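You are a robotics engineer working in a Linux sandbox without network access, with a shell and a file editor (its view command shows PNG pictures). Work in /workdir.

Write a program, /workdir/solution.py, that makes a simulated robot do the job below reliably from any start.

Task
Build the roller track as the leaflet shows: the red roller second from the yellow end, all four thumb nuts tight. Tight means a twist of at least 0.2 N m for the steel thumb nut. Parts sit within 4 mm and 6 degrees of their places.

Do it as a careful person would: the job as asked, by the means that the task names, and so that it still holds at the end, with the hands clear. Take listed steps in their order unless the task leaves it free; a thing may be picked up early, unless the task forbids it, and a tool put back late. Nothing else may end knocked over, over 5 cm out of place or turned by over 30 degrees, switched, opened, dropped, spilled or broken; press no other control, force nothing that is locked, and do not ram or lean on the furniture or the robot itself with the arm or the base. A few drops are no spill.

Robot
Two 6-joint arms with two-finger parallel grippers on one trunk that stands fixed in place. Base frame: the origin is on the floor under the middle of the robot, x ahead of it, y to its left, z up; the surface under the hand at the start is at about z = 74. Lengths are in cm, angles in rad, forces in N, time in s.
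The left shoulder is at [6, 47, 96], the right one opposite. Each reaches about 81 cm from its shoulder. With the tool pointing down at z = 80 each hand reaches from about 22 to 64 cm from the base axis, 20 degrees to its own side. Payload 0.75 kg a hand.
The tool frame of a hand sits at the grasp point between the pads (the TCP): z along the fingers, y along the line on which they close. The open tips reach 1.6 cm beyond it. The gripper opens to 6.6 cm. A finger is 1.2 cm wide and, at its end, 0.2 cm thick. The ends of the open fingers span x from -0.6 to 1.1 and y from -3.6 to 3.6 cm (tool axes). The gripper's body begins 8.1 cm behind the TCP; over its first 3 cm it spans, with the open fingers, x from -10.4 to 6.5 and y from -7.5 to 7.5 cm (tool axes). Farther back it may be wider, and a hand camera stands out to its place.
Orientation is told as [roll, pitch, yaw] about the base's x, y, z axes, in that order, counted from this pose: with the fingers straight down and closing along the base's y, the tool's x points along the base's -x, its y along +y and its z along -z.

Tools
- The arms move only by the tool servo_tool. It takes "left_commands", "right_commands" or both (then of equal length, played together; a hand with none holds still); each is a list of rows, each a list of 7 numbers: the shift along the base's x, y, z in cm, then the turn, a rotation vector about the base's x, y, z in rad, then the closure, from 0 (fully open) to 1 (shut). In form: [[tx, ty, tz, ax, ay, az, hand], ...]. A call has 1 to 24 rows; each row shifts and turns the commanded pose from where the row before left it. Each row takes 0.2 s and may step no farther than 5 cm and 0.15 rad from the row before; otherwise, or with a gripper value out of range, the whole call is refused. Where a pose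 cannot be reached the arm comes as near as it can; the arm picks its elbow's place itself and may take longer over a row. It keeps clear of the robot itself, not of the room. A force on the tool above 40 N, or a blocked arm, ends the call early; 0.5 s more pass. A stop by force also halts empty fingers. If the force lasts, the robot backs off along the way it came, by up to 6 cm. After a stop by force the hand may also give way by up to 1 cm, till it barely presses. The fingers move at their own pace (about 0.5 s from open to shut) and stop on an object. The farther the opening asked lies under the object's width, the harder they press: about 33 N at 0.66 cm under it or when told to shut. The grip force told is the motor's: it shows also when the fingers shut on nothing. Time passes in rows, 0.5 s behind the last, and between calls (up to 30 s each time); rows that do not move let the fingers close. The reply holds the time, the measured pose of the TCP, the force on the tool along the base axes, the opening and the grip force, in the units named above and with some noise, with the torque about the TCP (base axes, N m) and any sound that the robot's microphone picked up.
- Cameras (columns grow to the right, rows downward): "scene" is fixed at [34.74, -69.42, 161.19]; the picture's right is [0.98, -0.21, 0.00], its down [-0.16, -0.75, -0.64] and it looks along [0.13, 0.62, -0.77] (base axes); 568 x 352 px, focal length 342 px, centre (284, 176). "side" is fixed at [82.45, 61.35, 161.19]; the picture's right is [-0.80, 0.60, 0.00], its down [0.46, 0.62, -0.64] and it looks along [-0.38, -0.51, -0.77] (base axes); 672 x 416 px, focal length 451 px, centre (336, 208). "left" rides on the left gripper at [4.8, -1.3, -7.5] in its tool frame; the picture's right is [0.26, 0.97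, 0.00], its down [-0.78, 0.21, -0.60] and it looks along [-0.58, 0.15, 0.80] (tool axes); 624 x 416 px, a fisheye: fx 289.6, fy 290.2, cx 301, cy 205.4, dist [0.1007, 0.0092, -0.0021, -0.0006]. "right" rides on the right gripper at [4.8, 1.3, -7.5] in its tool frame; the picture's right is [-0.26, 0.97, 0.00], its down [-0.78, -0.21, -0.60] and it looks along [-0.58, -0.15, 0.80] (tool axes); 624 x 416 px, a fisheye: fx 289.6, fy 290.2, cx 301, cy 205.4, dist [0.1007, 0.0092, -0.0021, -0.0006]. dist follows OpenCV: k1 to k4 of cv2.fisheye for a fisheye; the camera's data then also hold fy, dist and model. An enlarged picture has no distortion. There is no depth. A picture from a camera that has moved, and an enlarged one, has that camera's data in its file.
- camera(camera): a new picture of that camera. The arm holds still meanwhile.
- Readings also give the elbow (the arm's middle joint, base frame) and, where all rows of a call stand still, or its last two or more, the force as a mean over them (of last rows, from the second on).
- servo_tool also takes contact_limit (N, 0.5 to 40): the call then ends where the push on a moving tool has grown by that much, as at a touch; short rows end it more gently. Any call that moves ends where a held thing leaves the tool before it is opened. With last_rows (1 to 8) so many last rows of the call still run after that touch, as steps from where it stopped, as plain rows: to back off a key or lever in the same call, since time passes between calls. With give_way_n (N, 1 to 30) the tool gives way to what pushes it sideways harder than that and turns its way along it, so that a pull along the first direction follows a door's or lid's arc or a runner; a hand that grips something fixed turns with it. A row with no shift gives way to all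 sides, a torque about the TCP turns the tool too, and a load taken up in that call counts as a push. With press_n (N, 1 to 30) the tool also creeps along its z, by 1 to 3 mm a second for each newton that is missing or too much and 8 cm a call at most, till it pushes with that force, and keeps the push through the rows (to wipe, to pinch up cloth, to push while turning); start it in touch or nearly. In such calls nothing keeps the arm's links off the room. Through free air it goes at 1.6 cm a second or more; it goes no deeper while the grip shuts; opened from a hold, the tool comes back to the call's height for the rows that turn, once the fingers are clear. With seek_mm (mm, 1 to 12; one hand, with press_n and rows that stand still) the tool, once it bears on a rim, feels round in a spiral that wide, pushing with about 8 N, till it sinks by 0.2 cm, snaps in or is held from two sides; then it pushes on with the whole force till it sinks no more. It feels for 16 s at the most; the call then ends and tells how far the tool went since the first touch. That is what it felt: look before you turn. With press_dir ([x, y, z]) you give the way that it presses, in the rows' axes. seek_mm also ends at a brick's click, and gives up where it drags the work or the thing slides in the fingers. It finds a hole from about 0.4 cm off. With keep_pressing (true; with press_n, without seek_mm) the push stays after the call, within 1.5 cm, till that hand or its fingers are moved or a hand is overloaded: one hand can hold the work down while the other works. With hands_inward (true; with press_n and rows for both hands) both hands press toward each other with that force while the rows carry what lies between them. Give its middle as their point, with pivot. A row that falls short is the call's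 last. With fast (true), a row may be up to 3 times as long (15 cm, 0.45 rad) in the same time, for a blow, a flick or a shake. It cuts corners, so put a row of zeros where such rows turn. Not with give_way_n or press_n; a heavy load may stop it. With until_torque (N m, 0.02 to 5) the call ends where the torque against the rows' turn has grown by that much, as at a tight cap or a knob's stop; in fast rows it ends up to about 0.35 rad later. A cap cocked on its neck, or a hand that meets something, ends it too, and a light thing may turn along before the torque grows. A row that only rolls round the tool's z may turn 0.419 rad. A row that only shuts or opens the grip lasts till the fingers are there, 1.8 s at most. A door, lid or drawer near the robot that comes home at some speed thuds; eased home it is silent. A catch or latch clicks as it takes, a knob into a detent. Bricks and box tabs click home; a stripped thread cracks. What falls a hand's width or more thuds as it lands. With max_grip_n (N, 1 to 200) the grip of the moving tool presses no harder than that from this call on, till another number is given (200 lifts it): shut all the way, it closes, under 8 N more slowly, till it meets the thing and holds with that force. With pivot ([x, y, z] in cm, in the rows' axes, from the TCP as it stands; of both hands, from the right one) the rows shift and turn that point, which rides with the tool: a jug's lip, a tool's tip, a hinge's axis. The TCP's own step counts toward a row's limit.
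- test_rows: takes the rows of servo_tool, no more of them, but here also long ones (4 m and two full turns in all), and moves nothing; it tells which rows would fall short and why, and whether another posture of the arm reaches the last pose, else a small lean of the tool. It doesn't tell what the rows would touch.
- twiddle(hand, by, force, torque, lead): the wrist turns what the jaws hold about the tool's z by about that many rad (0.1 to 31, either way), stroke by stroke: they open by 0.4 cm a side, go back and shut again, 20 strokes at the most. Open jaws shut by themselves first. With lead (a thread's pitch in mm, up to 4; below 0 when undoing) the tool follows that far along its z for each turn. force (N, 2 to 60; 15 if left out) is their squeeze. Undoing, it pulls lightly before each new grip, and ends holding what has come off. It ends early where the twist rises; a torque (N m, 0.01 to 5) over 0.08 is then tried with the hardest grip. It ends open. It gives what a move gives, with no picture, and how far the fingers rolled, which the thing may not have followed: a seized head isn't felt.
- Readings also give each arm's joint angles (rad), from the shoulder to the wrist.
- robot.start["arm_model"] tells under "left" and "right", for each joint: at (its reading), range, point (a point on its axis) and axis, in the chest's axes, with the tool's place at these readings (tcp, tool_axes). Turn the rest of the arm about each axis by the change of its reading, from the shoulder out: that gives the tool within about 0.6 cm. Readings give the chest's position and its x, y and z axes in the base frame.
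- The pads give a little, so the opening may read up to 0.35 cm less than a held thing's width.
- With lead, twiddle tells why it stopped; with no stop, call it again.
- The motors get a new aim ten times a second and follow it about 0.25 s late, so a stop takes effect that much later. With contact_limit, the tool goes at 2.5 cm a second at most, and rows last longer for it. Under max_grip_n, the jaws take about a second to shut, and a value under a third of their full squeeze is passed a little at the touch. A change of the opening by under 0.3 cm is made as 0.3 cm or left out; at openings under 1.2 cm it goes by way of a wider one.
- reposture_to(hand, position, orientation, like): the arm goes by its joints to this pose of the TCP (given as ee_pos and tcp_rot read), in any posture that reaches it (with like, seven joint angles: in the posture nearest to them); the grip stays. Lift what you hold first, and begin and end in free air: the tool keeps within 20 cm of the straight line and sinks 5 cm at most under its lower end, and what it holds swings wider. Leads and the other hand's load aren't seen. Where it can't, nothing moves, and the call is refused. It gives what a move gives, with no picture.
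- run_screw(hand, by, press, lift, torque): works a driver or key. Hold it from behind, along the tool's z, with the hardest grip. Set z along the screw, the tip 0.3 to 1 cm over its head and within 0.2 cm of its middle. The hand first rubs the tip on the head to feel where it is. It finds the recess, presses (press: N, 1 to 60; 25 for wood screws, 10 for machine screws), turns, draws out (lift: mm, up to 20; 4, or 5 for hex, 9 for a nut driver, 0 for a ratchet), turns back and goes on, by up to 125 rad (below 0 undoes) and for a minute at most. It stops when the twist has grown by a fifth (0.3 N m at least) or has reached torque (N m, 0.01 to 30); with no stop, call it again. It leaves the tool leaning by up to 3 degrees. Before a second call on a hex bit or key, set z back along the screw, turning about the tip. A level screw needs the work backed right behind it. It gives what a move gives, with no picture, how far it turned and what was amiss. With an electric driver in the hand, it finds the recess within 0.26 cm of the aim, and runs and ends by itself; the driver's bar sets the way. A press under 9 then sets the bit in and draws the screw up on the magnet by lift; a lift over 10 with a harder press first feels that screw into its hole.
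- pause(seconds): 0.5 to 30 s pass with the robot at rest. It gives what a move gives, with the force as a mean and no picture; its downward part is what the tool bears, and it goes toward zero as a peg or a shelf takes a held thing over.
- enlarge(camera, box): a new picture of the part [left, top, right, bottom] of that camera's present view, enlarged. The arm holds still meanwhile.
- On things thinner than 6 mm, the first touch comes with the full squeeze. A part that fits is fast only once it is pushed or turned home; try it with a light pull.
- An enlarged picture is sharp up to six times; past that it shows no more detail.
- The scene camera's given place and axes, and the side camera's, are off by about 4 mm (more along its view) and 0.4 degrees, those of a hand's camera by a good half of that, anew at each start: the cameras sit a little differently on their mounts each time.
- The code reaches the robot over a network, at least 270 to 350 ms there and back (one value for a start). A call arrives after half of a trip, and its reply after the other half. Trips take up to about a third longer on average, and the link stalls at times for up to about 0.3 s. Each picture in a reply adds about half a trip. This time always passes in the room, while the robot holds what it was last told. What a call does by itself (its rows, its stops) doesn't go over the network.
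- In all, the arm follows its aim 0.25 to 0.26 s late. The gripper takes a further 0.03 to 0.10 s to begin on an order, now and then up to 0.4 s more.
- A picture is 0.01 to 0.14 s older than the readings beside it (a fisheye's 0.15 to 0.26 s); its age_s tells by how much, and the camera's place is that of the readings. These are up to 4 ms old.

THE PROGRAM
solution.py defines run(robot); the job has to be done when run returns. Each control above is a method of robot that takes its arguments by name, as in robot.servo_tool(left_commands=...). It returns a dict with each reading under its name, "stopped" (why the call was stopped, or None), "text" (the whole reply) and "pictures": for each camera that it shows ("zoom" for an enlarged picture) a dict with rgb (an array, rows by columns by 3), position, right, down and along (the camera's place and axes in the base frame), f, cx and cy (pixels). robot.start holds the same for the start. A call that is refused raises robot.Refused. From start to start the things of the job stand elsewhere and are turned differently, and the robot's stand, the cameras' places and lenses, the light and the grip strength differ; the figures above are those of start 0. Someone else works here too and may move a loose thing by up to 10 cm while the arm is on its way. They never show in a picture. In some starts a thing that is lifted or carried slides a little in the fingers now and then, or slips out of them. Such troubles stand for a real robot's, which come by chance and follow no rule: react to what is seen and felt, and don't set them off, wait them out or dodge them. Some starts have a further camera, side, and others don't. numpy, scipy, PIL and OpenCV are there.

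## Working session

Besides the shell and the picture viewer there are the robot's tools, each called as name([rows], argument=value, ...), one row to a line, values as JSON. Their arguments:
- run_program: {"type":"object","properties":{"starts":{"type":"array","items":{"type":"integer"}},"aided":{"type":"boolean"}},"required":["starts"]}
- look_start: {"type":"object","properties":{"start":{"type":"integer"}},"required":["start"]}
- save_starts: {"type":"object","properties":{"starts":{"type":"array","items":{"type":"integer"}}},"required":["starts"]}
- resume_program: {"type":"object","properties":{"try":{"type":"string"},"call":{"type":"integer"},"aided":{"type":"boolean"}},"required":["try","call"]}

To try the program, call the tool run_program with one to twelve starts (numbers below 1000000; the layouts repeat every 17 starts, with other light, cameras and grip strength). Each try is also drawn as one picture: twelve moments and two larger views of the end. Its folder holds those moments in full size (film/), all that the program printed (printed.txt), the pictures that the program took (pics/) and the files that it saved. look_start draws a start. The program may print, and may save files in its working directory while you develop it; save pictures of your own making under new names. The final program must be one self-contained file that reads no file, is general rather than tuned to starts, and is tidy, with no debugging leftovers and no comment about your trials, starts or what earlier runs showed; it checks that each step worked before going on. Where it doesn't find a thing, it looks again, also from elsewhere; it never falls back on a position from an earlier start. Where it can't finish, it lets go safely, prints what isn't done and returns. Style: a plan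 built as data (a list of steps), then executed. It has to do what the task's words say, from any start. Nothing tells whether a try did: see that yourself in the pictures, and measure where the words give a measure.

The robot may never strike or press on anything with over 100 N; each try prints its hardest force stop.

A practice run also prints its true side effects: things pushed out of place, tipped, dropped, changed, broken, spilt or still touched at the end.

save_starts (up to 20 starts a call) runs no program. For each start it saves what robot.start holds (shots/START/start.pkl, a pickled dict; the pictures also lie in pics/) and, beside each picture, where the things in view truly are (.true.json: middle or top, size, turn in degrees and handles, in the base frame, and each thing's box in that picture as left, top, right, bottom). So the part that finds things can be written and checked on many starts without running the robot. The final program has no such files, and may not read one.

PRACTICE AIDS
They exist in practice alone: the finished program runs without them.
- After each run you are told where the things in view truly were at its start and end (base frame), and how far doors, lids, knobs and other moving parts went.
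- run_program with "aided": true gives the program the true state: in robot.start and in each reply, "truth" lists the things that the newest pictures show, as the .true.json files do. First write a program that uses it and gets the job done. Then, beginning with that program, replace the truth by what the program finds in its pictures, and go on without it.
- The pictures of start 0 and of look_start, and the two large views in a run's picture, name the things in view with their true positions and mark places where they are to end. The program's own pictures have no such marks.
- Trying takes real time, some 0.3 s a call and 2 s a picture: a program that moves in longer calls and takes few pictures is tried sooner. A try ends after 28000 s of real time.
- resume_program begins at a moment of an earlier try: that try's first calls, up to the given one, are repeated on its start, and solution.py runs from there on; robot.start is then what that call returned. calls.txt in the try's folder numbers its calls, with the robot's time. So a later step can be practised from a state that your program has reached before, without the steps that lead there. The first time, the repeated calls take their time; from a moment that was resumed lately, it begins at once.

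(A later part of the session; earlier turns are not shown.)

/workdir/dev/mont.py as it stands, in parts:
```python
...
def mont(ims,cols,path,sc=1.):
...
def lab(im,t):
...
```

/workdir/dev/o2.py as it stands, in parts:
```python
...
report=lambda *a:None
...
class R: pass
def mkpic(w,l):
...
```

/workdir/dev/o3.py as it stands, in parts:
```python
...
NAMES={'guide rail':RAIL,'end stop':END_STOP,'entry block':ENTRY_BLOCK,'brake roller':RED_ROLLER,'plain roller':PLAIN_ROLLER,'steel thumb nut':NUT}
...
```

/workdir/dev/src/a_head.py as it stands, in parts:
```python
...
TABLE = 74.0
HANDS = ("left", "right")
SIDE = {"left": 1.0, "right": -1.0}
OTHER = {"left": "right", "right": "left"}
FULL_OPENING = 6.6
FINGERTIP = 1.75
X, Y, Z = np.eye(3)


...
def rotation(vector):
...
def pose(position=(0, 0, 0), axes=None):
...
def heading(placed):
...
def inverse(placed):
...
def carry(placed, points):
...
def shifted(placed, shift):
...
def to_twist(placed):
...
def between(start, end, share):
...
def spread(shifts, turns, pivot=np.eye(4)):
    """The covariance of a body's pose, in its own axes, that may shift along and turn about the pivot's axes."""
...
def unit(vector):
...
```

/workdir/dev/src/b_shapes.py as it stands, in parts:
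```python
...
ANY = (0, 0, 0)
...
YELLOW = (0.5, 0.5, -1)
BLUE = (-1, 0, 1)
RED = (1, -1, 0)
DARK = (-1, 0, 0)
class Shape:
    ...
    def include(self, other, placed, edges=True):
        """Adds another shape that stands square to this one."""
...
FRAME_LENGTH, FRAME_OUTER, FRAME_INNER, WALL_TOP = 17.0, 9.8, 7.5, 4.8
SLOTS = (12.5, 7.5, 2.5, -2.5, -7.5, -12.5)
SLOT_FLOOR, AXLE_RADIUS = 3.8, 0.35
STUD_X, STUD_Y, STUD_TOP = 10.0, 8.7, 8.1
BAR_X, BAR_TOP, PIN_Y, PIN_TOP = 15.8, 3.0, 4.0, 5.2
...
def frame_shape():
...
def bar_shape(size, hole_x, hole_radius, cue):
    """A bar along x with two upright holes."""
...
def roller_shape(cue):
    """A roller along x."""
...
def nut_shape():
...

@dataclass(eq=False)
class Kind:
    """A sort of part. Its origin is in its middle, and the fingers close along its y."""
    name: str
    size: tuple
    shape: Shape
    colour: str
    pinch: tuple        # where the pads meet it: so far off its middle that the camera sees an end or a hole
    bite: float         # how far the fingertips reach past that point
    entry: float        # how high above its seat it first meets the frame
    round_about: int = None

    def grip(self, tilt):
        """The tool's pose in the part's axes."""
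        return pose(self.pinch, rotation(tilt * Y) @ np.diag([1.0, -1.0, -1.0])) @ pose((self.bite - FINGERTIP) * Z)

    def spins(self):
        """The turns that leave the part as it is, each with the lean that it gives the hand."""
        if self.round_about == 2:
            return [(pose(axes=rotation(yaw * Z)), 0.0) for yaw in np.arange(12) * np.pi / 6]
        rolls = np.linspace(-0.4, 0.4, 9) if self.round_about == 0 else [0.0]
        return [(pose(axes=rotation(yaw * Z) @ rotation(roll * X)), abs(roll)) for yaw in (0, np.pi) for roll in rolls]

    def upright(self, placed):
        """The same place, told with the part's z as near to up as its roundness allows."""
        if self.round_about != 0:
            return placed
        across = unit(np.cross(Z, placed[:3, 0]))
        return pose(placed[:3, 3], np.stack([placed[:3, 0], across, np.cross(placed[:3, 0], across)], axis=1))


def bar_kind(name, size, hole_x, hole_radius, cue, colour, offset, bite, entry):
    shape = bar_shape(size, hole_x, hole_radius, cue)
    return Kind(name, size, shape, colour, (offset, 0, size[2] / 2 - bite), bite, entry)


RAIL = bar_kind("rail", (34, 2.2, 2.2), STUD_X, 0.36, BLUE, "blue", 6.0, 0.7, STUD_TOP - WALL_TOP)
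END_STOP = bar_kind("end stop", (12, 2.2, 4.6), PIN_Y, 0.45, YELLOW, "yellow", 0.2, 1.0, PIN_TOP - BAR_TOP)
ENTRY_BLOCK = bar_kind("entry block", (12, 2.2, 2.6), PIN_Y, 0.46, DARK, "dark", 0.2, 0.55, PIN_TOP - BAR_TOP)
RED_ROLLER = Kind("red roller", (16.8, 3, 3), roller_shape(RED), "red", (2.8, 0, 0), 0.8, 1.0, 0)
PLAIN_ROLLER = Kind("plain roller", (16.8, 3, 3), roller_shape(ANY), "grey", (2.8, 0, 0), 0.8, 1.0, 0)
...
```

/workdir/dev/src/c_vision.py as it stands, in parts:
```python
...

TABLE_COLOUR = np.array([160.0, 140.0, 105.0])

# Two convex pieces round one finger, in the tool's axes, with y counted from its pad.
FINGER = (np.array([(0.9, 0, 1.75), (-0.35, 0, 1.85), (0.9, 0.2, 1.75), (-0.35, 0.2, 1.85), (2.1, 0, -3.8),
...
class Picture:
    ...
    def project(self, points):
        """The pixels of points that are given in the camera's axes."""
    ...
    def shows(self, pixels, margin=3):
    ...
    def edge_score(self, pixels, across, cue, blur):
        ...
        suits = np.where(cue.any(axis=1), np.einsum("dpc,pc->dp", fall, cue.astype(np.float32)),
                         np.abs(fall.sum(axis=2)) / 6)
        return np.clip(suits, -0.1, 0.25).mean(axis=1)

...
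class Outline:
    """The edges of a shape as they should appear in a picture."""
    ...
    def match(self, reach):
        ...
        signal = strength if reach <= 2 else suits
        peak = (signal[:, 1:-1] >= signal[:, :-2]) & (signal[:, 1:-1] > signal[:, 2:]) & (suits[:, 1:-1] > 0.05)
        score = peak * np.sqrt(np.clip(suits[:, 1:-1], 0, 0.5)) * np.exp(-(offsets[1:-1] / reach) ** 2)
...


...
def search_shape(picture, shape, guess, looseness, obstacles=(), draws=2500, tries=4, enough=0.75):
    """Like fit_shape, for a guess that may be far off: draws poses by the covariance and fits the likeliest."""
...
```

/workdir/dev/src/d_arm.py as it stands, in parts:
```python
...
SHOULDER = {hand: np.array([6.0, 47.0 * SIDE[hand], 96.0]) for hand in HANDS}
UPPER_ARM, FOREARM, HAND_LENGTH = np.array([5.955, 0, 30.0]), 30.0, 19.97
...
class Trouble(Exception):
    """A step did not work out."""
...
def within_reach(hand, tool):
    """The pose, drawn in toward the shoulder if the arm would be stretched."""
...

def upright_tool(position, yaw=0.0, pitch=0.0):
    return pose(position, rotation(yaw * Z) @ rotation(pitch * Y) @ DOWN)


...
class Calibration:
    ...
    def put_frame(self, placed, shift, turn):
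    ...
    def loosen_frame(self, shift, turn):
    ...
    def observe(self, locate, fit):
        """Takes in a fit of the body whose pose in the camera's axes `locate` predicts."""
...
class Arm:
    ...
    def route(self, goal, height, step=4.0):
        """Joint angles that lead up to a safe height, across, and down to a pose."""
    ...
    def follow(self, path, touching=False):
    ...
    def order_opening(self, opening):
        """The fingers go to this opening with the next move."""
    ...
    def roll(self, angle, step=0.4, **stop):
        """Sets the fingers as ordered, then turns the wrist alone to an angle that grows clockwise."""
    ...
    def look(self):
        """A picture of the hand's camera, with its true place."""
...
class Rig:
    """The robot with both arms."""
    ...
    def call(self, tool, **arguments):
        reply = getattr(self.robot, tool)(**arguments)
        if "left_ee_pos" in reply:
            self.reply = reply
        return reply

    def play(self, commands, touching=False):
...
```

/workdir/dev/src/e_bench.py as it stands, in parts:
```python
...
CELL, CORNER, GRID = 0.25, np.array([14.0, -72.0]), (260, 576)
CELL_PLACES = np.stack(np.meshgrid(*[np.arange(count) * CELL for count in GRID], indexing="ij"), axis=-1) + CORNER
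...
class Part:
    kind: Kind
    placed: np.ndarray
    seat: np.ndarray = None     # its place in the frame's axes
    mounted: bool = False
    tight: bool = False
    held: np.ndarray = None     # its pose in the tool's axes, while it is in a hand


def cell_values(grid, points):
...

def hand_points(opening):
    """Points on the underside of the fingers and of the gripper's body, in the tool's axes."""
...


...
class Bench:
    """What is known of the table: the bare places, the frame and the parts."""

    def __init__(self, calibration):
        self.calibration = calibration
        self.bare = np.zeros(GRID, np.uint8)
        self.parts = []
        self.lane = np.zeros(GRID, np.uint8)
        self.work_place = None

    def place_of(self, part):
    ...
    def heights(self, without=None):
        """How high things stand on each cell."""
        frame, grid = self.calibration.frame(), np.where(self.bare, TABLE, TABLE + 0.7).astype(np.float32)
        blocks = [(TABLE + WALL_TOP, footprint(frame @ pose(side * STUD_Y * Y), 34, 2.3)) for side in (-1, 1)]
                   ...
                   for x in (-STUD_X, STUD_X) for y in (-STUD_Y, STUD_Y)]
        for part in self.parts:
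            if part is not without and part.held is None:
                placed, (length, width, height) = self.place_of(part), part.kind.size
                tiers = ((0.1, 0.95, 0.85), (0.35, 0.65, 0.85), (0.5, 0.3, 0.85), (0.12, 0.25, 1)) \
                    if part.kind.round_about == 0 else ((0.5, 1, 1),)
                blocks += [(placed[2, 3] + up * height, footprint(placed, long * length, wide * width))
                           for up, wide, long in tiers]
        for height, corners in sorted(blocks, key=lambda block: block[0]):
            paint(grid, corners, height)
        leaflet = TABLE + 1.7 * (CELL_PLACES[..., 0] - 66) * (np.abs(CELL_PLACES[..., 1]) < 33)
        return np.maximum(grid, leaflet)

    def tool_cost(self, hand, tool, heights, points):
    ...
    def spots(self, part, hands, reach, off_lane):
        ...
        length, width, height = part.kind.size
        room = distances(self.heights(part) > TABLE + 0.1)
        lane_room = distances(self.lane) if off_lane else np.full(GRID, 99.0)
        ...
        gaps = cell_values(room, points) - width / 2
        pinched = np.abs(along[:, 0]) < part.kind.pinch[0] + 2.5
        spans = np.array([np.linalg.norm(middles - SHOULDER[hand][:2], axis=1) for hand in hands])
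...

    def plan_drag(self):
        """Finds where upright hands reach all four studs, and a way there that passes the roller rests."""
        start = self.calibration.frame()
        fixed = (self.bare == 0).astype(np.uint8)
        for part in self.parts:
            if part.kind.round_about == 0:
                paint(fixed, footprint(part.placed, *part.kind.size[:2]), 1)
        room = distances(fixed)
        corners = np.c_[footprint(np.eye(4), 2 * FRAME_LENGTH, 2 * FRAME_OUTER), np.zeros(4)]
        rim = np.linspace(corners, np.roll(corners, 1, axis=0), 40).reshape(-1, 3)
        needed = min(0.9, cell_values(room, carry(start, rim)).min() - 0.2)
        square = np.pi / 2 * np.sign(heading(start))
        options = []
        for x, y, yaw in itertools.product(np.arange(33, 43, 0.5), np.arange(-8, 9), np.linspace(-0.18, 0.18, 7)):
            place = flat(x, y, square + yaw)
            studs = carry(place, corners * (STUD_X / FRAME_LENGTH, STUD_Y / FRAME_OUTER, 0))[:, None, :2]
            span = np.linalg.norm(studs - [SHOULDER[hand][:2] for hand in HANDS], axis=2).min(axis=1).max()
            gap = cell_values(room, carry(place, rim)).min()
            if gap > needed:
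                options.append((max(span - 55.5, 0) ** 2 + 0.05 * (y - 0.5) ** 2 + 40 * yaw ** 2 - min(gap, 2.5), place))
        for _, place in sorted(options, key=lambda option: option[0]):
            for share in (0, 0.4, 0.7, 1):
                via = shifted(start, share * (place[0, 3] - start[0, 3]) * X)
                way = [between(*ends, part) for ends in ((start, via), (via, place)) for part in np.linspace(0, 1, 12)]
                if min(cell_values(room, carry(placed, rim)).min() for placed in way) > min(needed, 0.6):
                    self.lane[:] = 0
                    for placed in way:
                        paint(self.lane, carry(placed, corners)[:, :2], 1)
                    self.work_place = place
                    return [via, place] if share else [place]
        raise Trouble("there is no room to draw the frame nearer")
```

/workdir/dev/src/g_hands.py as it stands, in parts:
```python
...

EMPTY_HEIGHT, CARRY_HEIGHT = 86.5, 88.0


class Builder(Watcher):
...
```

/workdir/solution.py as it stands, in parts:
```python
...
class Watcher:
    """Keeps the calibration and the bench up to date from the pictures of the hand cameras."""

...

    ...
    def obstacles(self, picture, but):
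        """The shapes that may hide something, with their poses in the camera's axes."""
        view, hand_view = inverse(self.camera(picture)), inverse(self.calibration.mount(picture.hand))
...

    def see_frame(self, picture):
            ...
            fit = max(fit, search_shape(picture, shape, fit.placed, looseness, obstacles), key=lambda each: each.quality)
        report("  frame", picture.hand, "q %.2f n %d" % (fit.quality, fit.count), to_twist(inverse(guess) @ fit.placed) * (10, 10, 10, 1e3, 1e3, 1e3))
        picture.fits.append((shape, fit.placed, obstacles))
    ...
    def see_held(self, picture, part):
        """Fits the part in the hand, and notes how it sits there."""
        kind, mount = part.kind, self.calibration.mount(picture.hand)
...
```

View /tmp/v.png

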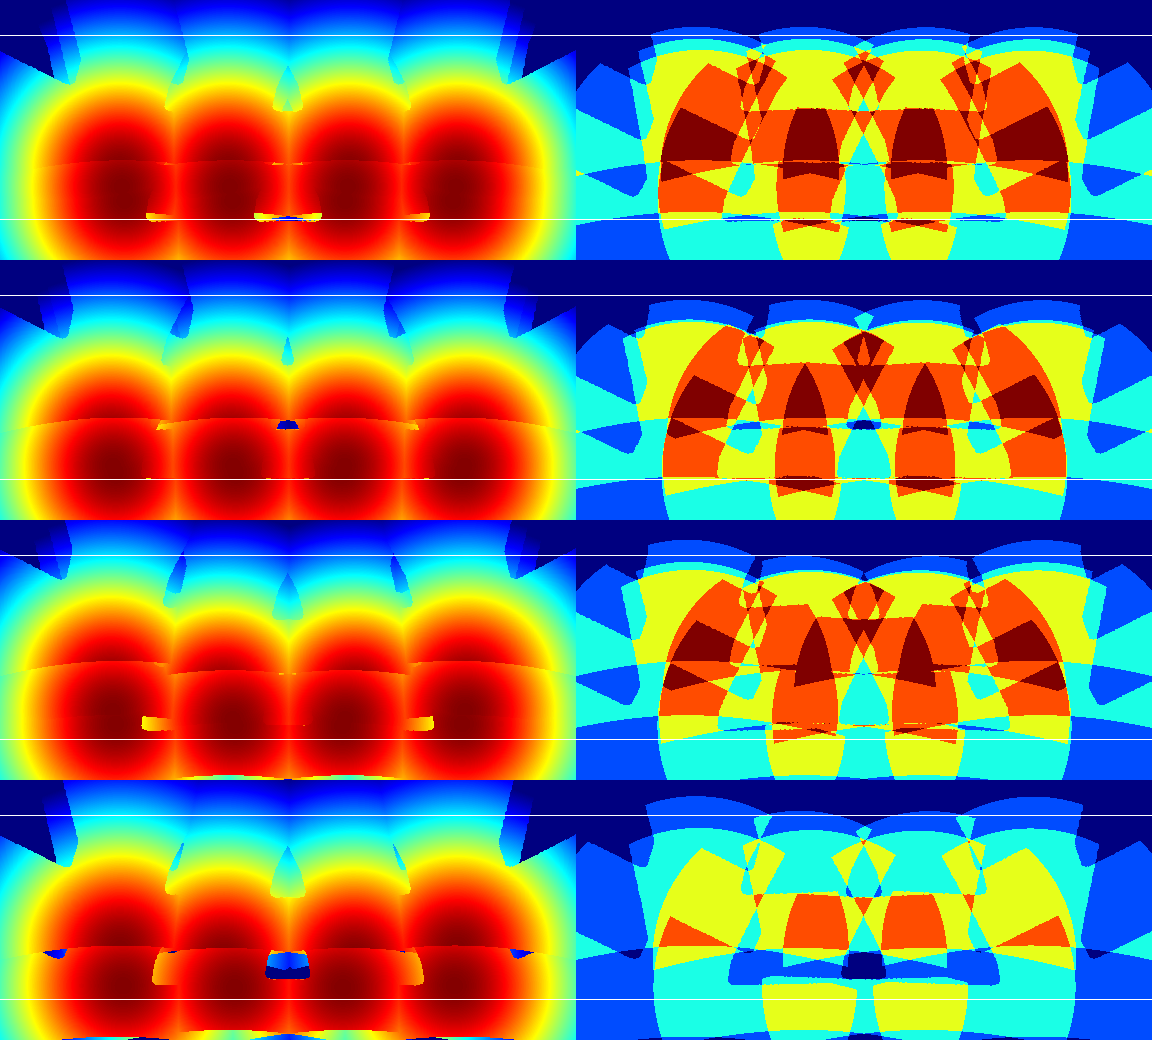

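```bash
cd /workdir/dev; mkdir -p old; cp -r src old/src1; python - <<'E'
s=open('src/b_shapes.py').read()
a=s.index('@dataclass(eq=False)\nclass Kind'); 
s=s[:a]+'''@dataclass(eq=False)
class Kind:
    """A sort of part. Its origin is in its middle, and the fingers close along its y."""
    name: str
    size: tuple
    shape: Shape
    colour: str
    offset: float       # how far off its middle it is gripped, so that the camera sees an end or a hole
    tips: float         # how high above its middle the fingertips end
    gripped: float      # what the opening reads while it is held
    entry: float        # how far it sinks after it first meets the frame
    round_about: int = None

    def grip(self, tilt):
        """The tool's pose in the part's axes. The pads meet the part half a centimetre above their lowest corner."""
        tool = pose(axes=rotation(tilt * Y) @ np.diag([1.0, -1.0, -1.0]))
        lowest = carry(tool, FINGERTIP_CORNERS)[:, 2].min()
        pad = carry(tool, np.array([0.2, 0, FINGERTIP - 0.5]))
        return shifted(tool, (self.offset - pad[0], 0, self.tips - lowest))

    def spins(self):
        """The turns that leave the part as it is, each with the lean that it gives the hand."""
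        if self.round_about == 2:
            return [(pose(axes=rotation(yaw * Z)), 0.0) for yaw in np.arange(12) * np.pi / 6]
        rolls = np.linspace(-0.36, 0.36, 9) if self.round_about == 0 else [0.0]
        return [(pose(axes=rotation(yaw * Z) @ rotation(roll * X)), abs(roll)) for yaw in (0, np.pi) for roll in rolls]

    def upright(self, placed):
        """The same place, told with the part's z as near to up as its roundness allows."""
        if self.round_about != 0:
            return placed
        across = unit(np.cross(Z, placed[:3, 0]))
        return pose(placed[:3, 3], np.stack([placed[:3, 0], across, np.cross(placed[:3, 0], across)], axis=1))


def bar_kind(name, size, hole_x, hole_radius, cue, colour, offset, bite, entry):
    shape = bar_shape(size, hole_x, hole_radius, cue)
    return Kind(name, size, shape, colour, offset, size[2] / 2 - bite, 2.13, entry)


RAIL = bar_kind("rail", (34, 2.2, 2.2), STUD_X, 0.36, BLUE, "blue", 6.2, 1.5, STUD_TOP - WALL_TOP)
END_STOP = bar_kind("end stop", (12, 2.2, 4.6), PIN_Y, 0.45, YELLOW, "yellow", 0.4, 2.1, PIN_TOP - BAR_TOP)
ENTRY_BLOCK = bar_kind("entry block", (12, 2.2, 2.6), PIN_Y, 0.46, DARK, "dark", 0.4, 1.3, PIN_TOP - BAR_TOP)
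RED_ROLLER = Kind("red roller", (16.8, 3, 3), roller_shape(RED), "red", 3.0, -0.6, 2.87, 1.0, 0)
PLAIN_ROLLER = Kind("plain roller", (16.8, 3, 3), roller_shape(ANY), "light", 3.0, -0.6, 2.87, 1.0, 0)
NUT = Kind("thumb nut", (2.4, 2.4, 1.42), nut_shape(), "grey", 0.0, -0.5, 2.36, 0.5, 2)

# The leaflet: each sort of part with its seats in the frame's axes, in the order of the steps.
AXLE_HEIGHT, RAIL_TOP, THREAD = SLOT_FLOOR + AXLE_RADIUS, WALL_TOP + 2.2, 0.6
LEAFLET = {
    RED_ROLLER: [flat(SLOTS[1], 0, np.pi / 2, AXLE_HEIGHT)],
    PLAIN_ROLLER: [flat(x, 0, np.pi / 2, AXLE_HEIGHT) for x in SLOTS if x != SLOTS[1]],
    END_STOP: [flat(BAR_X, 0, np.pi / 2, BAR_TOP + 2.3)],
    ENTRY_BLOCK: [flat(-BAR_X, 0, np.pi / 2, BAR_TOP + 1.3)],
    RAIL: [flat(0, y, 0, WALL_TOP + 1.1) for y in (-STUD_Y, STUD_Y)],
    NUT: [flat(x, y, 0, RAIL_TOP + 0.71) for x in (-STUD_X, STUD_X) for y in (-STUD_Y, STUD_Y)],
}
'''
open('src/b_shapes.py','w').write(s)
s=open('src/a_head.py').read()
s=s.replace("FINGERTIP = 1.75\n","FINGERTIP = 1.75\nFINGERTIP_CORNERS = np.array([(0.9, 0, 1.75), (-0.35, 0, 1.85)])\n")
open('src/a_head.py','w').write(s)

s=open('src/c_vision.py').read()
s=s.replace('TABLE_COLOUR = np.array([160.0, 140.0, 105.0])\n\n','')
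s=s.replace('''                         np.abs(fall.sum(axis=2)) / 6)''','''                         np.linalg.norm(fall, axis=2) / 3.5)''')
s=s.replace("(suits[:, 1:-1] > 0.05)","(suits[:, 1:-1] > 0.04)")
open('src/c_vision.py','w').write(s)

s=open('src/e_bench.py').read()
s=s.replace('''    kind: Kind
    placed: np.ndarray
    seat: np.ndarray = None     # its place in the frame's axes
    mounted: bool = False
    tight: bool = False
    held: np.ndarray = None     # its pose in the tool's axes, while it is in a hand
''','''    kind: Kind
    seat: np.ndarray            # its place in the frame's axes
    placed: np.ndarray = None   # where it lies, once it has been found
    held: np.ndarray = None     # its pose in the tool's axes, while it is in a hand
    mounted: bool = False
''')
s=s.replace('''def hand_points(opening)''','''def grown(mask, margin):
    return distances(mask) <= margin


def hand_points(opening)''')
s=s.replace('''    """What is known of the table: the bare places, the frame and the parts."""''','''    """What is known of the table: its extent, what stands fixed on it, the frame and the parts."""''')
s=s.replace('''        self.bare = np.zeros(GRID, np.uint8)
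        self.parts = []
        self.lane = np.zeros(GRID, np.uint8)
        self.work_place = None
''','''        self.parts = [Part(kind, seat) for kind, seats in LEAFLET.items() for seat in seats]
        self.table = np.zeros(GRID, np.uint8)
        self.ground = np.full(GRID, TABLE, np.float32)
        self.lane = np.zeros(GRID, np.uint8)
        self.way = None

    def lying(self, but=None):
        return [part for part in self.parts if part is not but and part.held is None and part.placed is not None]

    def map_ground(self, bare, dark):
        """Notes what is neither bare table, nor the frame, nor a part: the roller rests and the leaflet."""
        movable, near = np.zeros(GRID, np.uint8), np.zeros(GRID, np.uint8)
        paint(movable, footprint(self.calibration.frame(), 2 * FRAME_LENGTH, 2 * FRAME_OUTER), 1)
        for part in self.lying():
            on_rest = part.kind.round_about == 0 and not part.mounted and np.mean(cell_values(
                dark, carry(part.placed, np.array([(x, y, 0) for x in (-3, 0, 3) for y in (-2.3, 2.3)])))) > 0.4
            paint(near if on_rest else movable, footprint(self.place_of(part), *part.kind.size[:2]), 1)
        rests = cv2.morphologyEx(((dark | near) & ~grown(movable, 0.3)).astype(np.uint8), cv2.MORPH_OPEN, np.ones((13, 13)))
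        taken = (~bare & ~grown(movable, 2.5) | grown(rests, 0.2)).astype(np.uint8)
        taken = cv2.morphologyEx(taken, cv2.MORPH_OPEN, np.ones((5, 5))) > 0
        leaning = np.where(grown(rests, 4) | grown(movable, 4), 0, 1.7 * (CELL_PLACES[..., 0] - 64))
        self.ground = (TABLE + (taken | (self.table == 0)) * np.maximum(leaning, 0.7)).astype(np.float32)
''')
s=s.replace('''        frame, grid = self.calibration.frame(), np.where(self.bare, TABLE, TABLE + 0.7).astype(np.float32)''','''        frame, grid = self.calibration.frame(), np.full(GRID, TABLE, np.float32)''')
s=s.replace('''        for part in self.parts:
            if part is not without and part.held is None:
                placed, (length, width, height) = self.place_of(part), part.kind.size
                tiers = ((0.1, 0.95, 0.85), (0.35, 0.65, 0.85), (0.5, 0.3, 0.85), (0.12, 0.25, 1)) \\
                    if part.kind.round_about == 0 else ((0.5, 1, 1),)
                blocks += [(placed[2, 3] + up * height, footprint(placed, long * length, wide * width))
                           for up, wide, long in tiers]
''','''        for part in self.lying(without):
            placed, (length, width, height) = self.place_of(part), part.kind.size
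            tiers = ((0.1, 0.95, 0.85), (0.35, 0.65, 0.85), (0.5, 0.3, 0.85), (0.12, 0.25, 1)) \\
                if part.kind.round_about == 0 else ((0.5, 1, 1),)
            blocks += [(placed[2, 3] + up * height, footprint(placed, long * length, wide * width))
                       for up, wide, long in tiers]
''')
s=s.replace('''        leaflet = TABLE + 1.7 * (CELL_PLACES[..., 0] - 66) * (np.abs(CELL_PLACES[..., 1]) < 33)
        return np.maximum(grid, leaflet)
''','''        return np.maximum(grid, self.ground * self.table)
''')
s=s.replace("room = distances(self.heights(part) > TABLE + 0.1)","room = distances(np.maximum(self.heights(part), self.ground) > TABLE + 0.1)")
s=s.replace("part.kind.pinch[0] + 2.5","part.kind.offset + 2.5")
a=s.index('    def plan_drag')
s=s[:a]+'''    def plan_drag(self):
        """Finds where upright hands reach all four studs, and a way there that passes the roller rests."""
        start = self.calibration.frame()
        fixed = ((self.ground > TABLE) & (distances(self.table == 0) > 1.5) | ~grown(self.table, 3)).astype(np.uint8)
        room, overhang = distances(fixed), distances(self.table)
        corners = np.c_[footprint(np.eye(4), 2 * FRAME_LENGTH, 2 * FRAME_OUTER), np.zeros(4)]
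        rim = np.linspace(corners, np.roll(corners, 1, axis=0), 40).reshape(-1, 3)
        needed = min(0.9, cell_values(room, carry(start, rim)).min() - 0.2)
        square = np.pi / 2 * np.sign(heading(start))
        options = []
        for x, y, yaw in itertools.product(np.arange(31, 43, 0.5), np.arange(-8, 9), np.linspace(-0.18, 0.18, 7)):
            place = flat(x, y, square + yaw)
            studs = carry(place, corners * (STUD_X / FRAME_LENGTH, STUD_Y / FRAME_OUTER, 0))[:, None, :2]
            span = np.linalg.norm(studs - [SHOULDER[hand][:2] for hand in HANDS], axis=2).min(axis=1).max()
            gap = cell_values(room, carry(place, rim)).min()
            if gap > needed:
                options.append((max(span - 55, 0) ** 2 + 0.05 * (y - 0.5) ** 2 + 40 * yaw ** 2 - min(gap, 4) / 2
                                + 3 * cell_values(overhang, carry(place, corners * 1.1)).max(), place))
        for _, place in sorted(options, key=lambda option: option[0]):
            for share in (0, 0.4, 0.7, 1):
                via = shifted(start, share * (place[0, 3] - start[0, 3]) * X)
                way = [between(*ends, part) for ends in ((start, via), (via, place)) for part in np.linspace(0, 1, 12)]
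                if min(cell_values(room, carry(placed, rim)).min() for placed in way) > min(needed, 0.8):
                    self.lane[:] = 0
                    for placed in way:
                        paint(self.lane, carry(placed, corners)[:, :2], 1)
                    self.way = [start, via, place] if share else [start, place]
                    return
        raise Trouble("there is no room to draw the frame nearer")

    def target(self, part):
        """Where a part belongs once the frame has been drawn nearer."""
        return (self.way[-1] if self.lane.any() else self.calibration.frame()) @ part.seat

    def ready_cost(self, part, placed):
        """How awkward it is to mount a part straight from a place; infinite if it lies in the frame's way."""
        hold = None if self.in_lane(part, placed) else self.best_hold(part, placed, self.target(part), mounting=True)
        return hold.cost if hold else np.inf

    def next_spot(self, part):
        """Where to lay a part that is not ready: a place to mount it from, or else one where both hands reach."""
        mounter = self.best_hold(part, self.target(part), self.target(part), mounting=True)
        if mounter is None:
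            raise Trouble(f"the place of the {part.kind.name} is out of reach")

        def taking_cost(placed):
            hold = self.hold(mounter.hand, part, placed, placed)
            return hold.cost if hold else np.inf

        options, now = [], taking_cost(part.placed)
        for hands, reach, off_lane in ((("left",), 57, True), (("right",), 57, True), (HANDS, 58, True),
                                       (HANDS, 58, False), (HANDS, 66, False)):
            for spot in self.spots(part, hands, reach, off_lane):
                first = self.best_hold(part, part.placed, spot)
                if first:
                    relay = taking_cost(spot)
                    onward = min(self.ready_cost(part, spot), 2.0 + relay if relay < now - 1.0 else np.inf)
                    options.append((first.cost + onward, spot))
        return min(options, key=lambda option: option[0], default=(np.inf, None))
'''
open('src/e_bench.py','w').write(s)
E
cat > src/e_overview.py <<'E'


# ---------------------------------------------------------------- finding things

# Blueness and greenness: of the table under white light, and of each colour counted from the table's.
TABLE_TONE = np.array([-0.3, 0.06])
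TONES = {"table": (0, 0), "grey": (0.29, -0.05), "red": (-0.53, -0.42), "yellow": (-0.66, 0.31), "blue": (0.92, -0.12)}


def box(length, width, x=0.0, y=0.0):
    return lambda along, across: (np.abs(along - x) < length / 2) & (np.abs(np.abs(across) - y) < width / 2)


def band(length, width, inner, outer):
    """The strip round a bar with round ends, between two distances from it."""
    def inside(along, across):
        gap = np.hypot(np.maximum(np.abs(along) - (length - width) / 2, 0), across) - width / 2
        return (gap > inner) & (gap < outer)
    return inside


def match_template(layers, span, yaws, stride=1):
    """For each cell, the best sum over the layers of their mean under their pattern, and the yaw that gives it."""
    offsets = np.arange(-int(span / CELL / stride), int(span / CELL / stride) + 1) * CELL * stride
    x, y = np.meshgrid(offsets, offsets, indexing="ij")
    scores = []
    for yaw in yaws:
        axes = x * np.cos(yaw) + y * np.sin(yaw), y * np.cos(yaw) - x * np.sin(yaw)
        scores.append(sum(cv2.filter2D(layer[::stride, ::stride], -1, np.float32(inside(*axes) / inside(*axes).sum()),
                                       borderType=cv2.BORDER_CONSTANT) for layer, inside in layers))
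    return np.max(scores, axis=0), yaws[np.argmax(scores, axis=0)]


class View:
    """A picture, sorted by colour and laid flat over the table's cells."""

    def __init__(self, picture, camera):
        self.picture, self.camera, self.layouts = picture, camera, {}
        red, green, blue = np.moveaxis(np.log(picture.rgb + 4), -1, 0)
        tones, table = np.stack([blue - red, green - (red + blue) / 2], axis=-1), TABLE_TONE
        rows, columns, weights = self.layout(TABLE)
        middle = (weights > 0) & (np.abs(CELL_PLACES - (45, 0)) < (18, 52)).all(axis=-1)
        samples = tones[rows[middle], columns[middle]]
        for radius in (0.22, 0.1, 0.06):
            table = np.median(np.r_[[table], samples[np.linalg.norm(samples - table, axis=1) < radius]], axis=0)
        gaps = np.stack([np.linalg.norm((tones - table - tone) * (1, 1.5), axis=-1) for tone in TONES.values()])
        self.masks = {name: (gaps.argmin(axis=0) == index) & (gaps[index] < (0.12 if name == "table" else 0.45))
                      for index, name in enumerate(TONES)}
        bare = np.float32(self.masks["table"] & (picture.blind == 0)) + 1e-4
        brightness = green - cv2.blur(green * bare, (71, 71)) / cv2.blur(bare, (71, 71))
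        self.masks["light"] = self.masks["grey"] & (brightness > -0.3)
        self.masks["dark"] = self.masks["grey"] & (brightness < -0.18)

    def layout(self, height):
        """The pixel of each cell at a height, and how well the cell is seen."""
        if height not in self.layouts:
            points = carry(inverse(self.camera), np.dstack([CELL_PLACES, np.full(GRID, height)]))
            pixels = self.picture.project(points)
            steepness = (self.camera[2, 3] - height) / np.linalg.norm(points, axis=-1)
            columns, rows = np.moveaxis(np.clip(pixels.round(), 0, self.picture.size - 1).astype(np.int16), -1, 0)
            self.layouts = {height: (rows, columns, np.float32(self.picture.shows(pixels) * steepness ** 10))}
        return self.layouts[height]

    def flat(self, colour, height):
        rows, columns, weights = self.layout(height)
        return self.masks[colour][rows, columns] * weights, weights

    def frame_guess(self):
        """The likeliest place of the frame in this one picture, and its score."""
        def evidence(colour, height):
            shown, weights = self.flat(colour, TABLE + height)
            return np.float32(2 * (shown > 0) - 1.0) * (weights > 0.01)

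        layers = [(2 * evidence("grey", WALL_TOP), box(2 * FRAME_LENGTH, 2.3, y=STUD_Y)),
                  (evidence("yellow", BAR_TOP), box(2.4, 2 * FRAME_INNER, BAR_X)),
                  (evidence("grey", BAR_TOP), box(2.4, 2 * FRAME_INNER, -BAR_X)),
                  (evidence("table", 0) * 2, box(24, 8))]
        scores, yaws = match_template(layers, 20, np.arange(72) * np.pi / 36, 3)
        best = np.unravel_index(scores.argmax(), scores.shape)
        return scores[best] / 6, flat(*CELL_PLACES[::3, ::3][best], yaws[best])


class Overview:
    """Several views taken together."""

    def __init__(self, views):
        self.views = views

    def share(self, colour, height):
        """For each cell at a height, the share of the views that show this colour there."""
        shown, weights = np.sum([view.flat(colour, height) for view in self.views], axis=0)
        return shown / (weights + 1e-6)

    def bare(self):
        """The cells where any view shows the table itself, and the whole extent of the table."""
        bare = np.any([view.flat("table", TABLE)[0] > 0.002 for view in self.views], axis=0)
        sure = cv2.morphologyEx(np.uint8(self.share("table", TABLE) > 0.5), cv2.MORPH_OPEN, np.ones((9, 9)))
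        count, labels, stats, _ = cv2.connectedComponentsWithStats(sure)
        extent = np.zeros(GRID, np.uint8)
        large = [label for label in range(1, count) if stats[label, cv2.CC_STAT_AREA] * CELL ** 2 > 300]
        if not large:
            raise Trouble("the table is not seen")
        paint(extent, CELL_PLACES[np.isin(labels, large)], 1)
        return bare, extent

    def candidates(self, kind):
        """For each cell, how well a part of this kind with its middle there suits the colours, and its yaw."""
        length, width, height = kind.size
        if kind.round_about == 0:
            core = self.share(kind.colour, TABLE + 2.4)
            layers = [(core, box(12.6, 2.0)), (-core, band(13.2, 3, 0.4, 1.2))]
        else:
            core, table = (self.share(colour, TABLE + height) for colour in (kind.colour, "table"))
            layers = [(core, band(length, width, -2, -0.2)), (table - 1, band(length, width, 0.5, 1.2))]
        count = 1 if kind is NUT else 2 * round(length) + 12
        return match_template(layers, length / 2 + 1.5, np.arange(count) * np.pi / count)
E
cat > src/f_watch.py <<'E'


# ---------------------------------------------------------------- looking

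EMPTY_HEIGHT, CARRY_HEIGHT = 86.5, 88.0
# Poses of the left hand (x, y, z, pitch) from which it sees its half of the table; the right hand's are mirrored.
OUTER_VIEWS = ((30, 44, 104, 0.35), (40, 44, 104, 0.1), (52, 44, 102, -0.05))
INNER_VIEWS = ((44, 13, 101, -0.2), (36, 12, 103, 0.05), (30, 12, 104, 0.3))
# Poses from the frame's middle (x, y, z, yaw) that show the errors of the wrist.
FRAME_VIEWS = ((-8, 18, 16, -1.57), (-6, 8, 16, 1.3))


class Watcher:
    """Keeps the calibration and the bench up to date from the pictures of the hand cameras."""

    def __init__(self, robot):
        self.rig = Rig(robot)
        self.calibration = self.rig.calibration
        self.bench = Bench(self.calibration)
        self.calibrated = False

    def camera(self, picture):
        return self.calibration.camera(picture.hand, picture.joints)

    def obstacles(self, picture, but):
        """The shapes that may hide something, with their poses in the camera's axes."""
        view, hand_view = inverse(self.camera(picture)), inverse(self.calibration.mount(picture.hand))
        return [(part.kind.shape, view @ self.bench.place_of(part)) for part in self.bench.lying(but)] \
            + [(part.kind.shape, hand_view @ part.held) for part in self.bench.parts if part.held is not None]

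    def see_frame(self, picture, least=60):
        """Fits the frame, with the bars on it, and corrects the calibration by it.

        Gives the share of its edges that showed, or None if too little of it is in view.
        """
        def locate():
            return inverse(self.camera(picture)) @ self.calibration.frame()

        shape = frame_shape()
        for part in self.bench.parts:
            if part.mounted and part.kind.round_about is None:
                shape.include(part.kind.shape, part.seat)
        obstacles, guess = self.obstacles(picture, None), locate()
        if len(Outline(picture, shape, guess, obstacles).points) < least:
            return None
        looseness = self.calibration.looseness(locate) + spread(0.06, 0.004, inverse(guess))
        fit = search_shape(picture, shape, guess, looseness, obstacles)
        if fit.count and fit.quality < 0.7:
            fit = max(fit, search_shape(picture, shape, fit.placed, looseness, obstacles), key=lambda each: each.quality)
        report("  frame", picture.hand, "q %.2f n %d" % (fit.quality, fit.count), to_twist(inverse(guess) @ fit.placed) * (10, 10, 10, 1e3, 1e3, 1e3))
        picture.fits.append((shape, fit.placed, obstacles))
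        if fit.quality >= FRAME_SEEN and fit.count >= 0.8 * least:
            self.calibration.observe(locate, fit)
        return fit.quality

    def check_frame(self, picture):
        quality = self.see_frame(picture)
        if quality is not None and quality < 0.3:
            raise Trouble("the frame is not where it was")

    def see_part(self, picture, part, guess, least=0.5, shift=0.5, rise=0.12):
        """Where a part lies that is thought to be near a pose; None if it is not seen there."""
        kind, camera = part.kind, self.camera(picture)
        guess = inverse(camera) @ guess
        looseness = spread((shift, shift, 0.3 if kind.round_about == 0 else rise),
                           (0.008, 0.008, 0.001 if kind is NUT else 0.05))
        obstacles = self.obstacles(picture, part) + [(frame_shape(), inverse(camera) @ self.calibration.frame())]
        fit = search_shape(picture, kind.shape, guess, looseness, obstacles)
        report("  part", kind.name, "q %.2f n %d" % (fit.quality, fit.count), to_twist(inverse(guess) @ fit.placed) * (10, 10, 10, 1e3, 1e3, 1e3))
        picture.fits.append((kind.shape, fit.placed, obstacles))
        return kind.upright(camera @ fit.placed) if fit.quality >= least and fit.count >= 30 else None

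    def see_held(self, picture, part):
        """Fits the part in the hand, and notes how it sits there."""
        kind, mount = part.kind, self.calibration.mount(picture.hand)
        guess, fit = inverse(mount) @ part.held, None
        for shifts, turns in (((0.3, 0.1, 0.25), (0.01, 0.06, 0.02)), ((1.0, 0.1, 0.5), (0.02, 0.25, 0.03))):
            if fit is None or fit.quality < 0.65:
                other = search_shape(picture, kind.shape, guess, spread(shifts, turns, inverse(part.held)))
                fit = other if fit is None or other.quality > fit.quality + 0.1 else fit
        report("  held", kind.name, "q %.2f n %d" % (fit.quality, fit.count), to_twist(mount @ fit.placed @ inverse(part.held)) * (10, 10, 10, 1e3, 1e3, 1e3), (mount @ fit.placed)[:3, 3])
        picture.fits.append((kind.shape, fit.placed, ()))
        if fit.quality < 0.45 or fit.count < 15:
            raise Trouble(f"the {kind.name} is not seen in the hand")
        part.held = mount @ fit.placed

    def park(self, arm):
        rest = upright_tool((30, 44 * SIDE[arm.hand], 102))
        if (arm.tool[1, 3] * SIDE[arm.hand] < 41) or arm.tool[2, 3] < 98 or arm.tool[0, 3] > 35:
            arm.follow(arm.route(rest, EMPTY_HEIGHT, 4.8))

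    def look_from(self, arm, tool):
        arm.order_opening(FULL_OPENING)
        arm.follow(arm.route(leaned(arm.hand, tool), 90, 4.8))
        return arm.look()

    def find_frame(self, pictures):
        """Follows the frame in these pictures, or else searches each of them for it."""
        def shown(picture):
            placed = inverse(self.camera(picture)) @ self.calibration.frame()
            return len(Outline(picture, frame_shape(), placed, ()).points)

        def seen(picture):
            return (self.see_frame(picture, 200) or 0) >= FRAME_SEEN

        first = None
        if self.calibrated:
            self.calibration.loosen_frame(0.2, 0.01)
            first = next(filter(seen, sorted(pictures, key=shown, reverse=True)[:2]), None)
        if first is None:
            guesses = [(*View(picture, self.camera(picture)).frame_guess(), picture) for picture in pictures]
            for score, placed, picture in sorted(guesses, key=lambda guess: -guess[0])[:4]:
                report("  guess", picture.hand, "%.2f" % score, placed[:2, 3], round(np.degrees(heading(placed))))
                self.calibration.put_frame(placed, 1.5, 0.04)
                if seen(picture):
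                    first = picture
                    break
            else:
                raise Trouble("the frame is not found")
        for picture in sorted(pictures, key=shown, reverse=True):
            if picture is not first:
                self.see_frame(picture, 200)

    def find_parts(self, overview, kind, free, pictures):
        """Gives each loose part of a kind a place where one is seen; the leftmost goes to the leftmost seat."""
        frame = self.calibration.frame()
        parts = sorted((part for part in self.bench.parts if part.kind is kind and not part.mounted),
                       key=lambda part: (frame @ part.seat)[1, 3])
        (length, width, height), places = kind.size, []
        scores, yaws = overview.candidates(kind) if parts else (None, None)
        for _ in range(len(parts) + 5):
            if len(places) == len(parts):
                break
            best = np.unravel_index(np.argmax(scores * free), GRID)
            guess = flat(*CELL_PLACES[best], yaws[best], TABLE + (1.9 if kind.round_about == 0 else height / 2))
            clearest = max(pictures, key=lambda picture: self.clearness(picture, kind, guess))
            report("  candidate", kind.name, "%.2f" % scores[best], guess[:2, 3])
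            placed = self.see_part(clearest, parts[0], guess) if scores[best] > 0.3 else None
            if placed is None and scores[best] > 0.75:
                placed = guess
            if placed is None:
                paint(scores, footprint(guess, length, width + 1), 0)
            else:
                paint(free, footprint(placed, 1.3 * length + 1, width + 1.6), 0)
                places.append(placed)
        for part, placed in zip(parts, sorted(places, key=lambda placed: placed[1, 3])):
            part.placed = placed

    def clearness(self, picture, kind, placed):
        in_camera = inverse(self.camera(picture)) @ placed
        rim = carry(in_camera, np.c_[footprint(np.eye(4), *kind.size[:2]), np.zeros(4)])
        shown = picture.shows(picture.project(np.linspace(rim[:2], rim[2:], 9)), 8)
        return shown.mean() ** 2 / np.linalg.norm(in_camera[:3, 3])

    def take_stock(self, pictures):
        overview = Overview([View(picture, self.camera(picture)) for picture in pictures])
        bare, self.bench.table = overview.bare()
        free = self.bench.table.copy()
        paint(free, footprint(self.calibration.frame(), 2 * FRAME_LENGTH + 1.5, 2 * FRAME_OUTER + 1.5), 0)
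        for part in self.bench.parts:
            if not part.mounted:
                part.placed = None
        for kind in (RAIL, END_STOP, RED_ROLLER, PLAIN_ROLLER, ENTRY_BLOCK, NUT):
            self.find_parts(overview, kind, free, pictures)
        self.bench.map_ground(bare, overview.share("dark", TABLE + 0.7) > 0.5)

    def survey(self):
        """Looks over the whole table with both hands, and again from other places while anything is missing."""
        pictures = []
        for shift in (0, 5):
            for hand, arm in self.rig.arms.items():
                self.park(self.rig.arms[OTHER[hand]])
                pictures += [self.look_from(arm, upright_tool((x + shift / 2, (y + shift) * SIDE[hand], z - shift),
                                                              (shift / 10 - 0.26) * SIDE[hand], pitch))
                             for x, y, z, pitch in (OUTER_VIEWS + INNER_VIEWS)[::int(SIDE[hand])]]
            self.find_frame(pictures[-12:])
            if not self.calibrated:
                self.view_frame(FRAME_VIEWS)
                self.calibrated = True
            self.take_stock(pictures)
            missing = [part.kind.name for part in self.bench.parts if part.placed is None]
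            if not missing:
                return
        raise Trouble("not found: " + ", ".join(missing))

    def view_frame(self, views):
        pictures = []
        for hand, arm in reversed(self.rig.arms.items()):
            self.park(self.rig.arms[OTHER[hand]])
            for x, y, z, yaw in views:
                place = self.calibration.frame()[:3, 3] + (x, y * SIDE[hand], z)
                pictures.append(self.look_from(arm, upright_tool(place, yaw * SIDE[hand])))
                self.see_frame(pictures[-1])
        return pictures
E
python - <<'E'
s=open('src/f_watch.py').read()
s=s.replace("EMPTY_HEIGHT, CARRY_HEIGHT = 86.5, 88.0\n","EMPTY_HEIGHT, CARRY_HEIGHT = 86.5, 88.0\nFRAME_SEEN = 0.52\n")
open('src/f_watch.py','w').write(s)
s=open('src/d_arm.py').read()
s=s.replace('''def upright_tool(''','''def leaned(hand, tool):
    """The pose, with the hand leaning back toward the shoulder as far as the arm's length asks."""
    axis = np.cross(unit((tool[:3, 3] - SHOULDER[hand]) * (1, 1, 0)), Z)
    for lean in np.arange(0, 0.9, 0.03):
        result = pose(tool[:3, 3], rotation(axis * lean) @ tool[:3, :3])
        if np.linalg.norm(result[:3, 3] - HAND_LENGTH * result[:3, 2] - SHOULDER[hand]) < 58.5:
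            break
    return within_reach(hand, result)


def upright_tool(''')
s=s.replace('''        reply = getattr(self.robot, tool)(**arguments)
''','''        try:
            reply = getattr(self.robot, tool)(**arguments)
        except self.robot.Refused as refusal:
            raise Trouble(f"a call was refused: {refusal}") from refusal
''')
open('src/d_arm.py','w').write(s)
E
cat > o5.py <<'E'
from o3 import *
import ld
LOGS=[]
ld.report=lambda *a:LOGS.append(' '.join(map(str,a)))
def stock(s):
    L,st=LOG(s); r=R(); r.start=st; w=Watcher(r); t0=time.time()
    P=[mkpic(w,l) for l in L if l['tag'].startswith('survey') or l['tag'] in('frame0',)]
    w.find_frame(P); t1=time.time()
    for l in L:
        if l['tag'] in('frame3','frame6'): w.see_frame(mkpic(w,l))
    w.take_stock(P); t2=time.time()
    return w,st,(t1-t0,t2-t1)
def show(w):
    H=np.maximum(w.bench.heights(),w.bench.ground); im=cv2.applyColorMap((np.clip((H-74)/8,0,1)**.5*255).astype(np.uint8),2); im[w.bench.table==0]//=3
    im[w.bench.lane>0]=im[w.bench.lane>0]//2+100
    return im[::-1,::-1].copy()
if __name__=='__main__':
  ims=[]
  for s in range(101,113):
    LOGS.clear(); w,st,tt=stock(s); T=[t for t in st['truth'] if t['name'] in NAMES]; err=[]
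    for p in w.bench.parts:
        c=[t['centre'] for t in T if NAMES[t['name']] is p.kind]
        err.append(np.nan if p.placed is None or not c else np.linalg.norm(np.array(c)-p.placed[:3,3],axis=1).min())
    print(s,np.array(tt).round(1),np.array(err).round(1),[l.split()[2] for l in LOGS if 'guess' in l])
    print('     ',' '.join(l.split()[-4 if '[ ' not in l else -5][:4] if 0 else (l.split('[')[0].split()[-1] if 'candidate' in l else '('+l.split(' q ')[1][:4]+')') for l in LOGS if 'candidate' in l or ' part ' in l))
    try: w.bench.plan_drag()
    except Trouble as e: print(e)
    ims.append(lab(show(w),s)); pickle.dump((w.calibration,w.bench.table,w.bench.ground,[p.placed for p in w.bench.parts]),open(f'/tmp/b{s}.pkl','wb'))
  mont(ims,3,'/tmp/v.png',0.85)
E
python o5.py 2>&1 | grep -v Warn
```

```text
101 [4.9 6.8] [0.4 0.3 0.3 0.3 0.5 0.5 0.4 0.3 0.2 0.2 0.2 nan 0.2 0.1] ['0.74']
      0.64 (1.00) 0.54 (0.85) 0.95 (0.95) 0.97 (0.99) 0.98 (0.96) 0.97 (0.94) 0.97 (0.93) 0.97 (0.93) 0.95 (0.93) 0.93 (0.88) 1.00 (0.95) 0.77 (0.86) 0.74 (0.82) 0.65 (0.00) 0.60 (0.26) 0.57 (0.00) 0.57 (0.44) 0.57 (0.41) 0.55 (0.00)
102 [4.5 6.5] [0.8 1.  0.9 0.8 0.8 0.8 0.7 0.7 0.6 0.6 0.5 0.6 0.6 0.5] ['0.56']
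      0.97 (0.90) 0.94 (1.00) 0.71 (1.00) 0.95 (0.88) 0.99 (0.81) 0.98 (0.85) 0.98 (0.61) 0.97 (0.88) 0.96 (0.61) 1.00 (0.83) 1.00 (1.00) 1.00 (1.00) 1.00 (1.00) 1.00 (1.00)
103 [5.  6.7] [0.4 0.5 0.4 0.3 0.5 0.5 0.3 0.2 0.3 0.2 0.2 nan 0.1 0.1] ['0.51']
      0.93 (1.00) 0.93 (0.93) 0.73 (1.00) 0.97 (0.94) 0.98 (0.77) 0.98 (0.85) 0.97 (0.85) 0.97 (0.90) 0.96 (0.85) 0.99 (0.96) 1.00 (1.00) 1.00 (0.99) 1.00 (0.99) 0.59 (0.26) 0.58 (0.26) 0.58 (0.00) 0.57 (0.00) 0.57 (0.00) 0.56 (0.13)
104 [5. 6.] [0.5 0.3 0.5 0.2 0.6 0.7 0.4 0.4 0.2 0.2 0.1 0.1 0.2 0.1] ['0.72']
      0.94 (1.00) 0.93 (0.99) 0.92 (0.89) 0.97 (0.89) 0.98 (0.88) 0.96 (0.83) 0.96 (0.98) 0.95 (0.78) 0.87 (0.58) 0.98 (0.78) 1.00 (0.92) 1.00 (0.95) 1.00 (0.95) 0.89 (1.00)
105 [4.7 6.3] [0.2 0.4 0.3 0.4 0.5 0.3 0.1 0.  0.1 0.2 0.3 0.1 0.2 0.1] ['0.69']
      0.97 (0.91) 0.90 (0.85) 0.98 (1.00) 0.97 (0.91) 0.98 (0.77) 0.98 (0.89) 0.97 (0.90) 0.94 (0.90) 0.93 (0.86) 0.99 (0.88) 1.00 (1.00) 1.00 (1.00) 1.00 (1.00) 1.00 (0.95)
106 [5.4 6.3] [ 0.4  0.6  0.7  0.9  0.4  0.6  0.1  0.4  0.1  0.1  0.3 38.7  0.3  0.2] ['0.69']
      0.98 (1.00) 0.96 (0.96) 0.92 (0.88) 0.96 (0.90) 0.99 (0.83) 0.99 (0.84) 0.99 (0.87) 0.97 (0.88) 0.96 (0.83) 0.81 (0.93) 1.00 (1.00) 1.00 (1.00) 1.00 (0.94) 0.62 (0.00) 0.62 (0.18) 0.61 (0.24) 0.61 (0.00) 0.57 (0.00) 0.57 (0.58)
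107 [4.8 6.4] [0.4 0.3 0.4 0.4 0.2 0.4 0.2 0.3 0.2 0.1 nan nan 0.1 0.1] ['0.65']
      0.96 (0.96) 0.95 (0.75) 0.91 (0.95) 0.90 (0.63) 0.98 (0.88) 0.98 (0.90) 0.98 (0.61) 0.97 (0.89) 0.96 (0.84) 1.00 (0.99) 1.00 (0.87) 1.00 (0.81) 0.62 (0.49) 0.61 (0.00) 0.61 (0.00) 0.60 (0.32) 0.60 (0.33) 0.58 (0.29) 0.56 (0.00)
108 [4.8 6.5] [0.9 0.4 0.4 0.5 0.9 1.2 0.8 1.  0.5 0.6 0.4 0.4 0.4 0.3] ['0.67']
      0.97 (1.00) 0.93 (0.99) 0.87 (0.98) 0.96 (0.90) 0.99 (0.67) 0.98 (0.74) 0.98 (0.86) 0.98 (0.86) 0.93 (0.86) 0.99 (0.97) 1.00 (1.00) 1.00 (1.00) 1.00 (0.96) 0.68 (0.99)
109 [5.  6.6] [0.3 0.5 0.3 0.3 0.3 0.2 0.3 0.3 0.4 0.3 0.4 0.4 0.4 0.5] ['0.68']
      0.70 (0.66) 0.46 (0.86) 0.75 (0.98) 0.98 (0.88) 0.98 (0.81) 0.97 (0.86) 0.97 (0.90) 0.94 (0.88) 0.93 (0.93) 0.93 (0.86) 1.00 (0.79) 1.00 (0.85) 0.98 (0.97) 0.65 (0.00) 0.62 (0.99)
110 [4.8 6. ] [0.4 0.3 0.4 0.3 0.4 0.4 0.2 0.3 0.2 0.2 0.3 0.3 0.2 0.1] ['0.69']
      0.93 (0.99) 0.89 (0.91) 0.97 (0.94) 0.97 (0.87) 0.98 (0.85) 0.98 (0.88) 0.96 (0.82) 0.96 (0.88) 0.95 (0.90) 0.99 (0.94) 1.00 (1.00) 1.00 (1.00) 1.00 (0.99) 0.79 (1.00)
111 [4.5 5.7] [1.3 1.1 1.1 0.9 1.3 1.  0.9 1.  0.8 0.5 0.7 0.7 0.7 0.6] ['0.62']
      0.95 (0.98) 0.94 (1.00) 0.98 (0.92) 0.97 (0.90) 0.98 (0.88) 0.98 (0.88) 0.97 (0.88) 0.97 (0.89) 0.94 (0.85) 0.99 (0.76) 1.00 (1.00) 1.00 (0.99) 0.99 (1.00) 0.99 (1.00)
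112 [4.8 6.1] [0.7 0.9 1.  0.8 0.7 0.6 0.5 0.4 0.5 0.6 0.7 0.8 0.8 0.9] ['0.72']
      0.94 (1.00) 0.92 (0.99) 0.96 (0.99) 0.97 (0.85) 0.99 (0.65) 0.98 (0.87) 0.98 (0.84) 0.96 (0.91) 0.96 (0.83) 0.97 (0.90) 1.00 (0.97) 1.00 (1.00) 1.00 (0.99) 1.00 (0.97)
```

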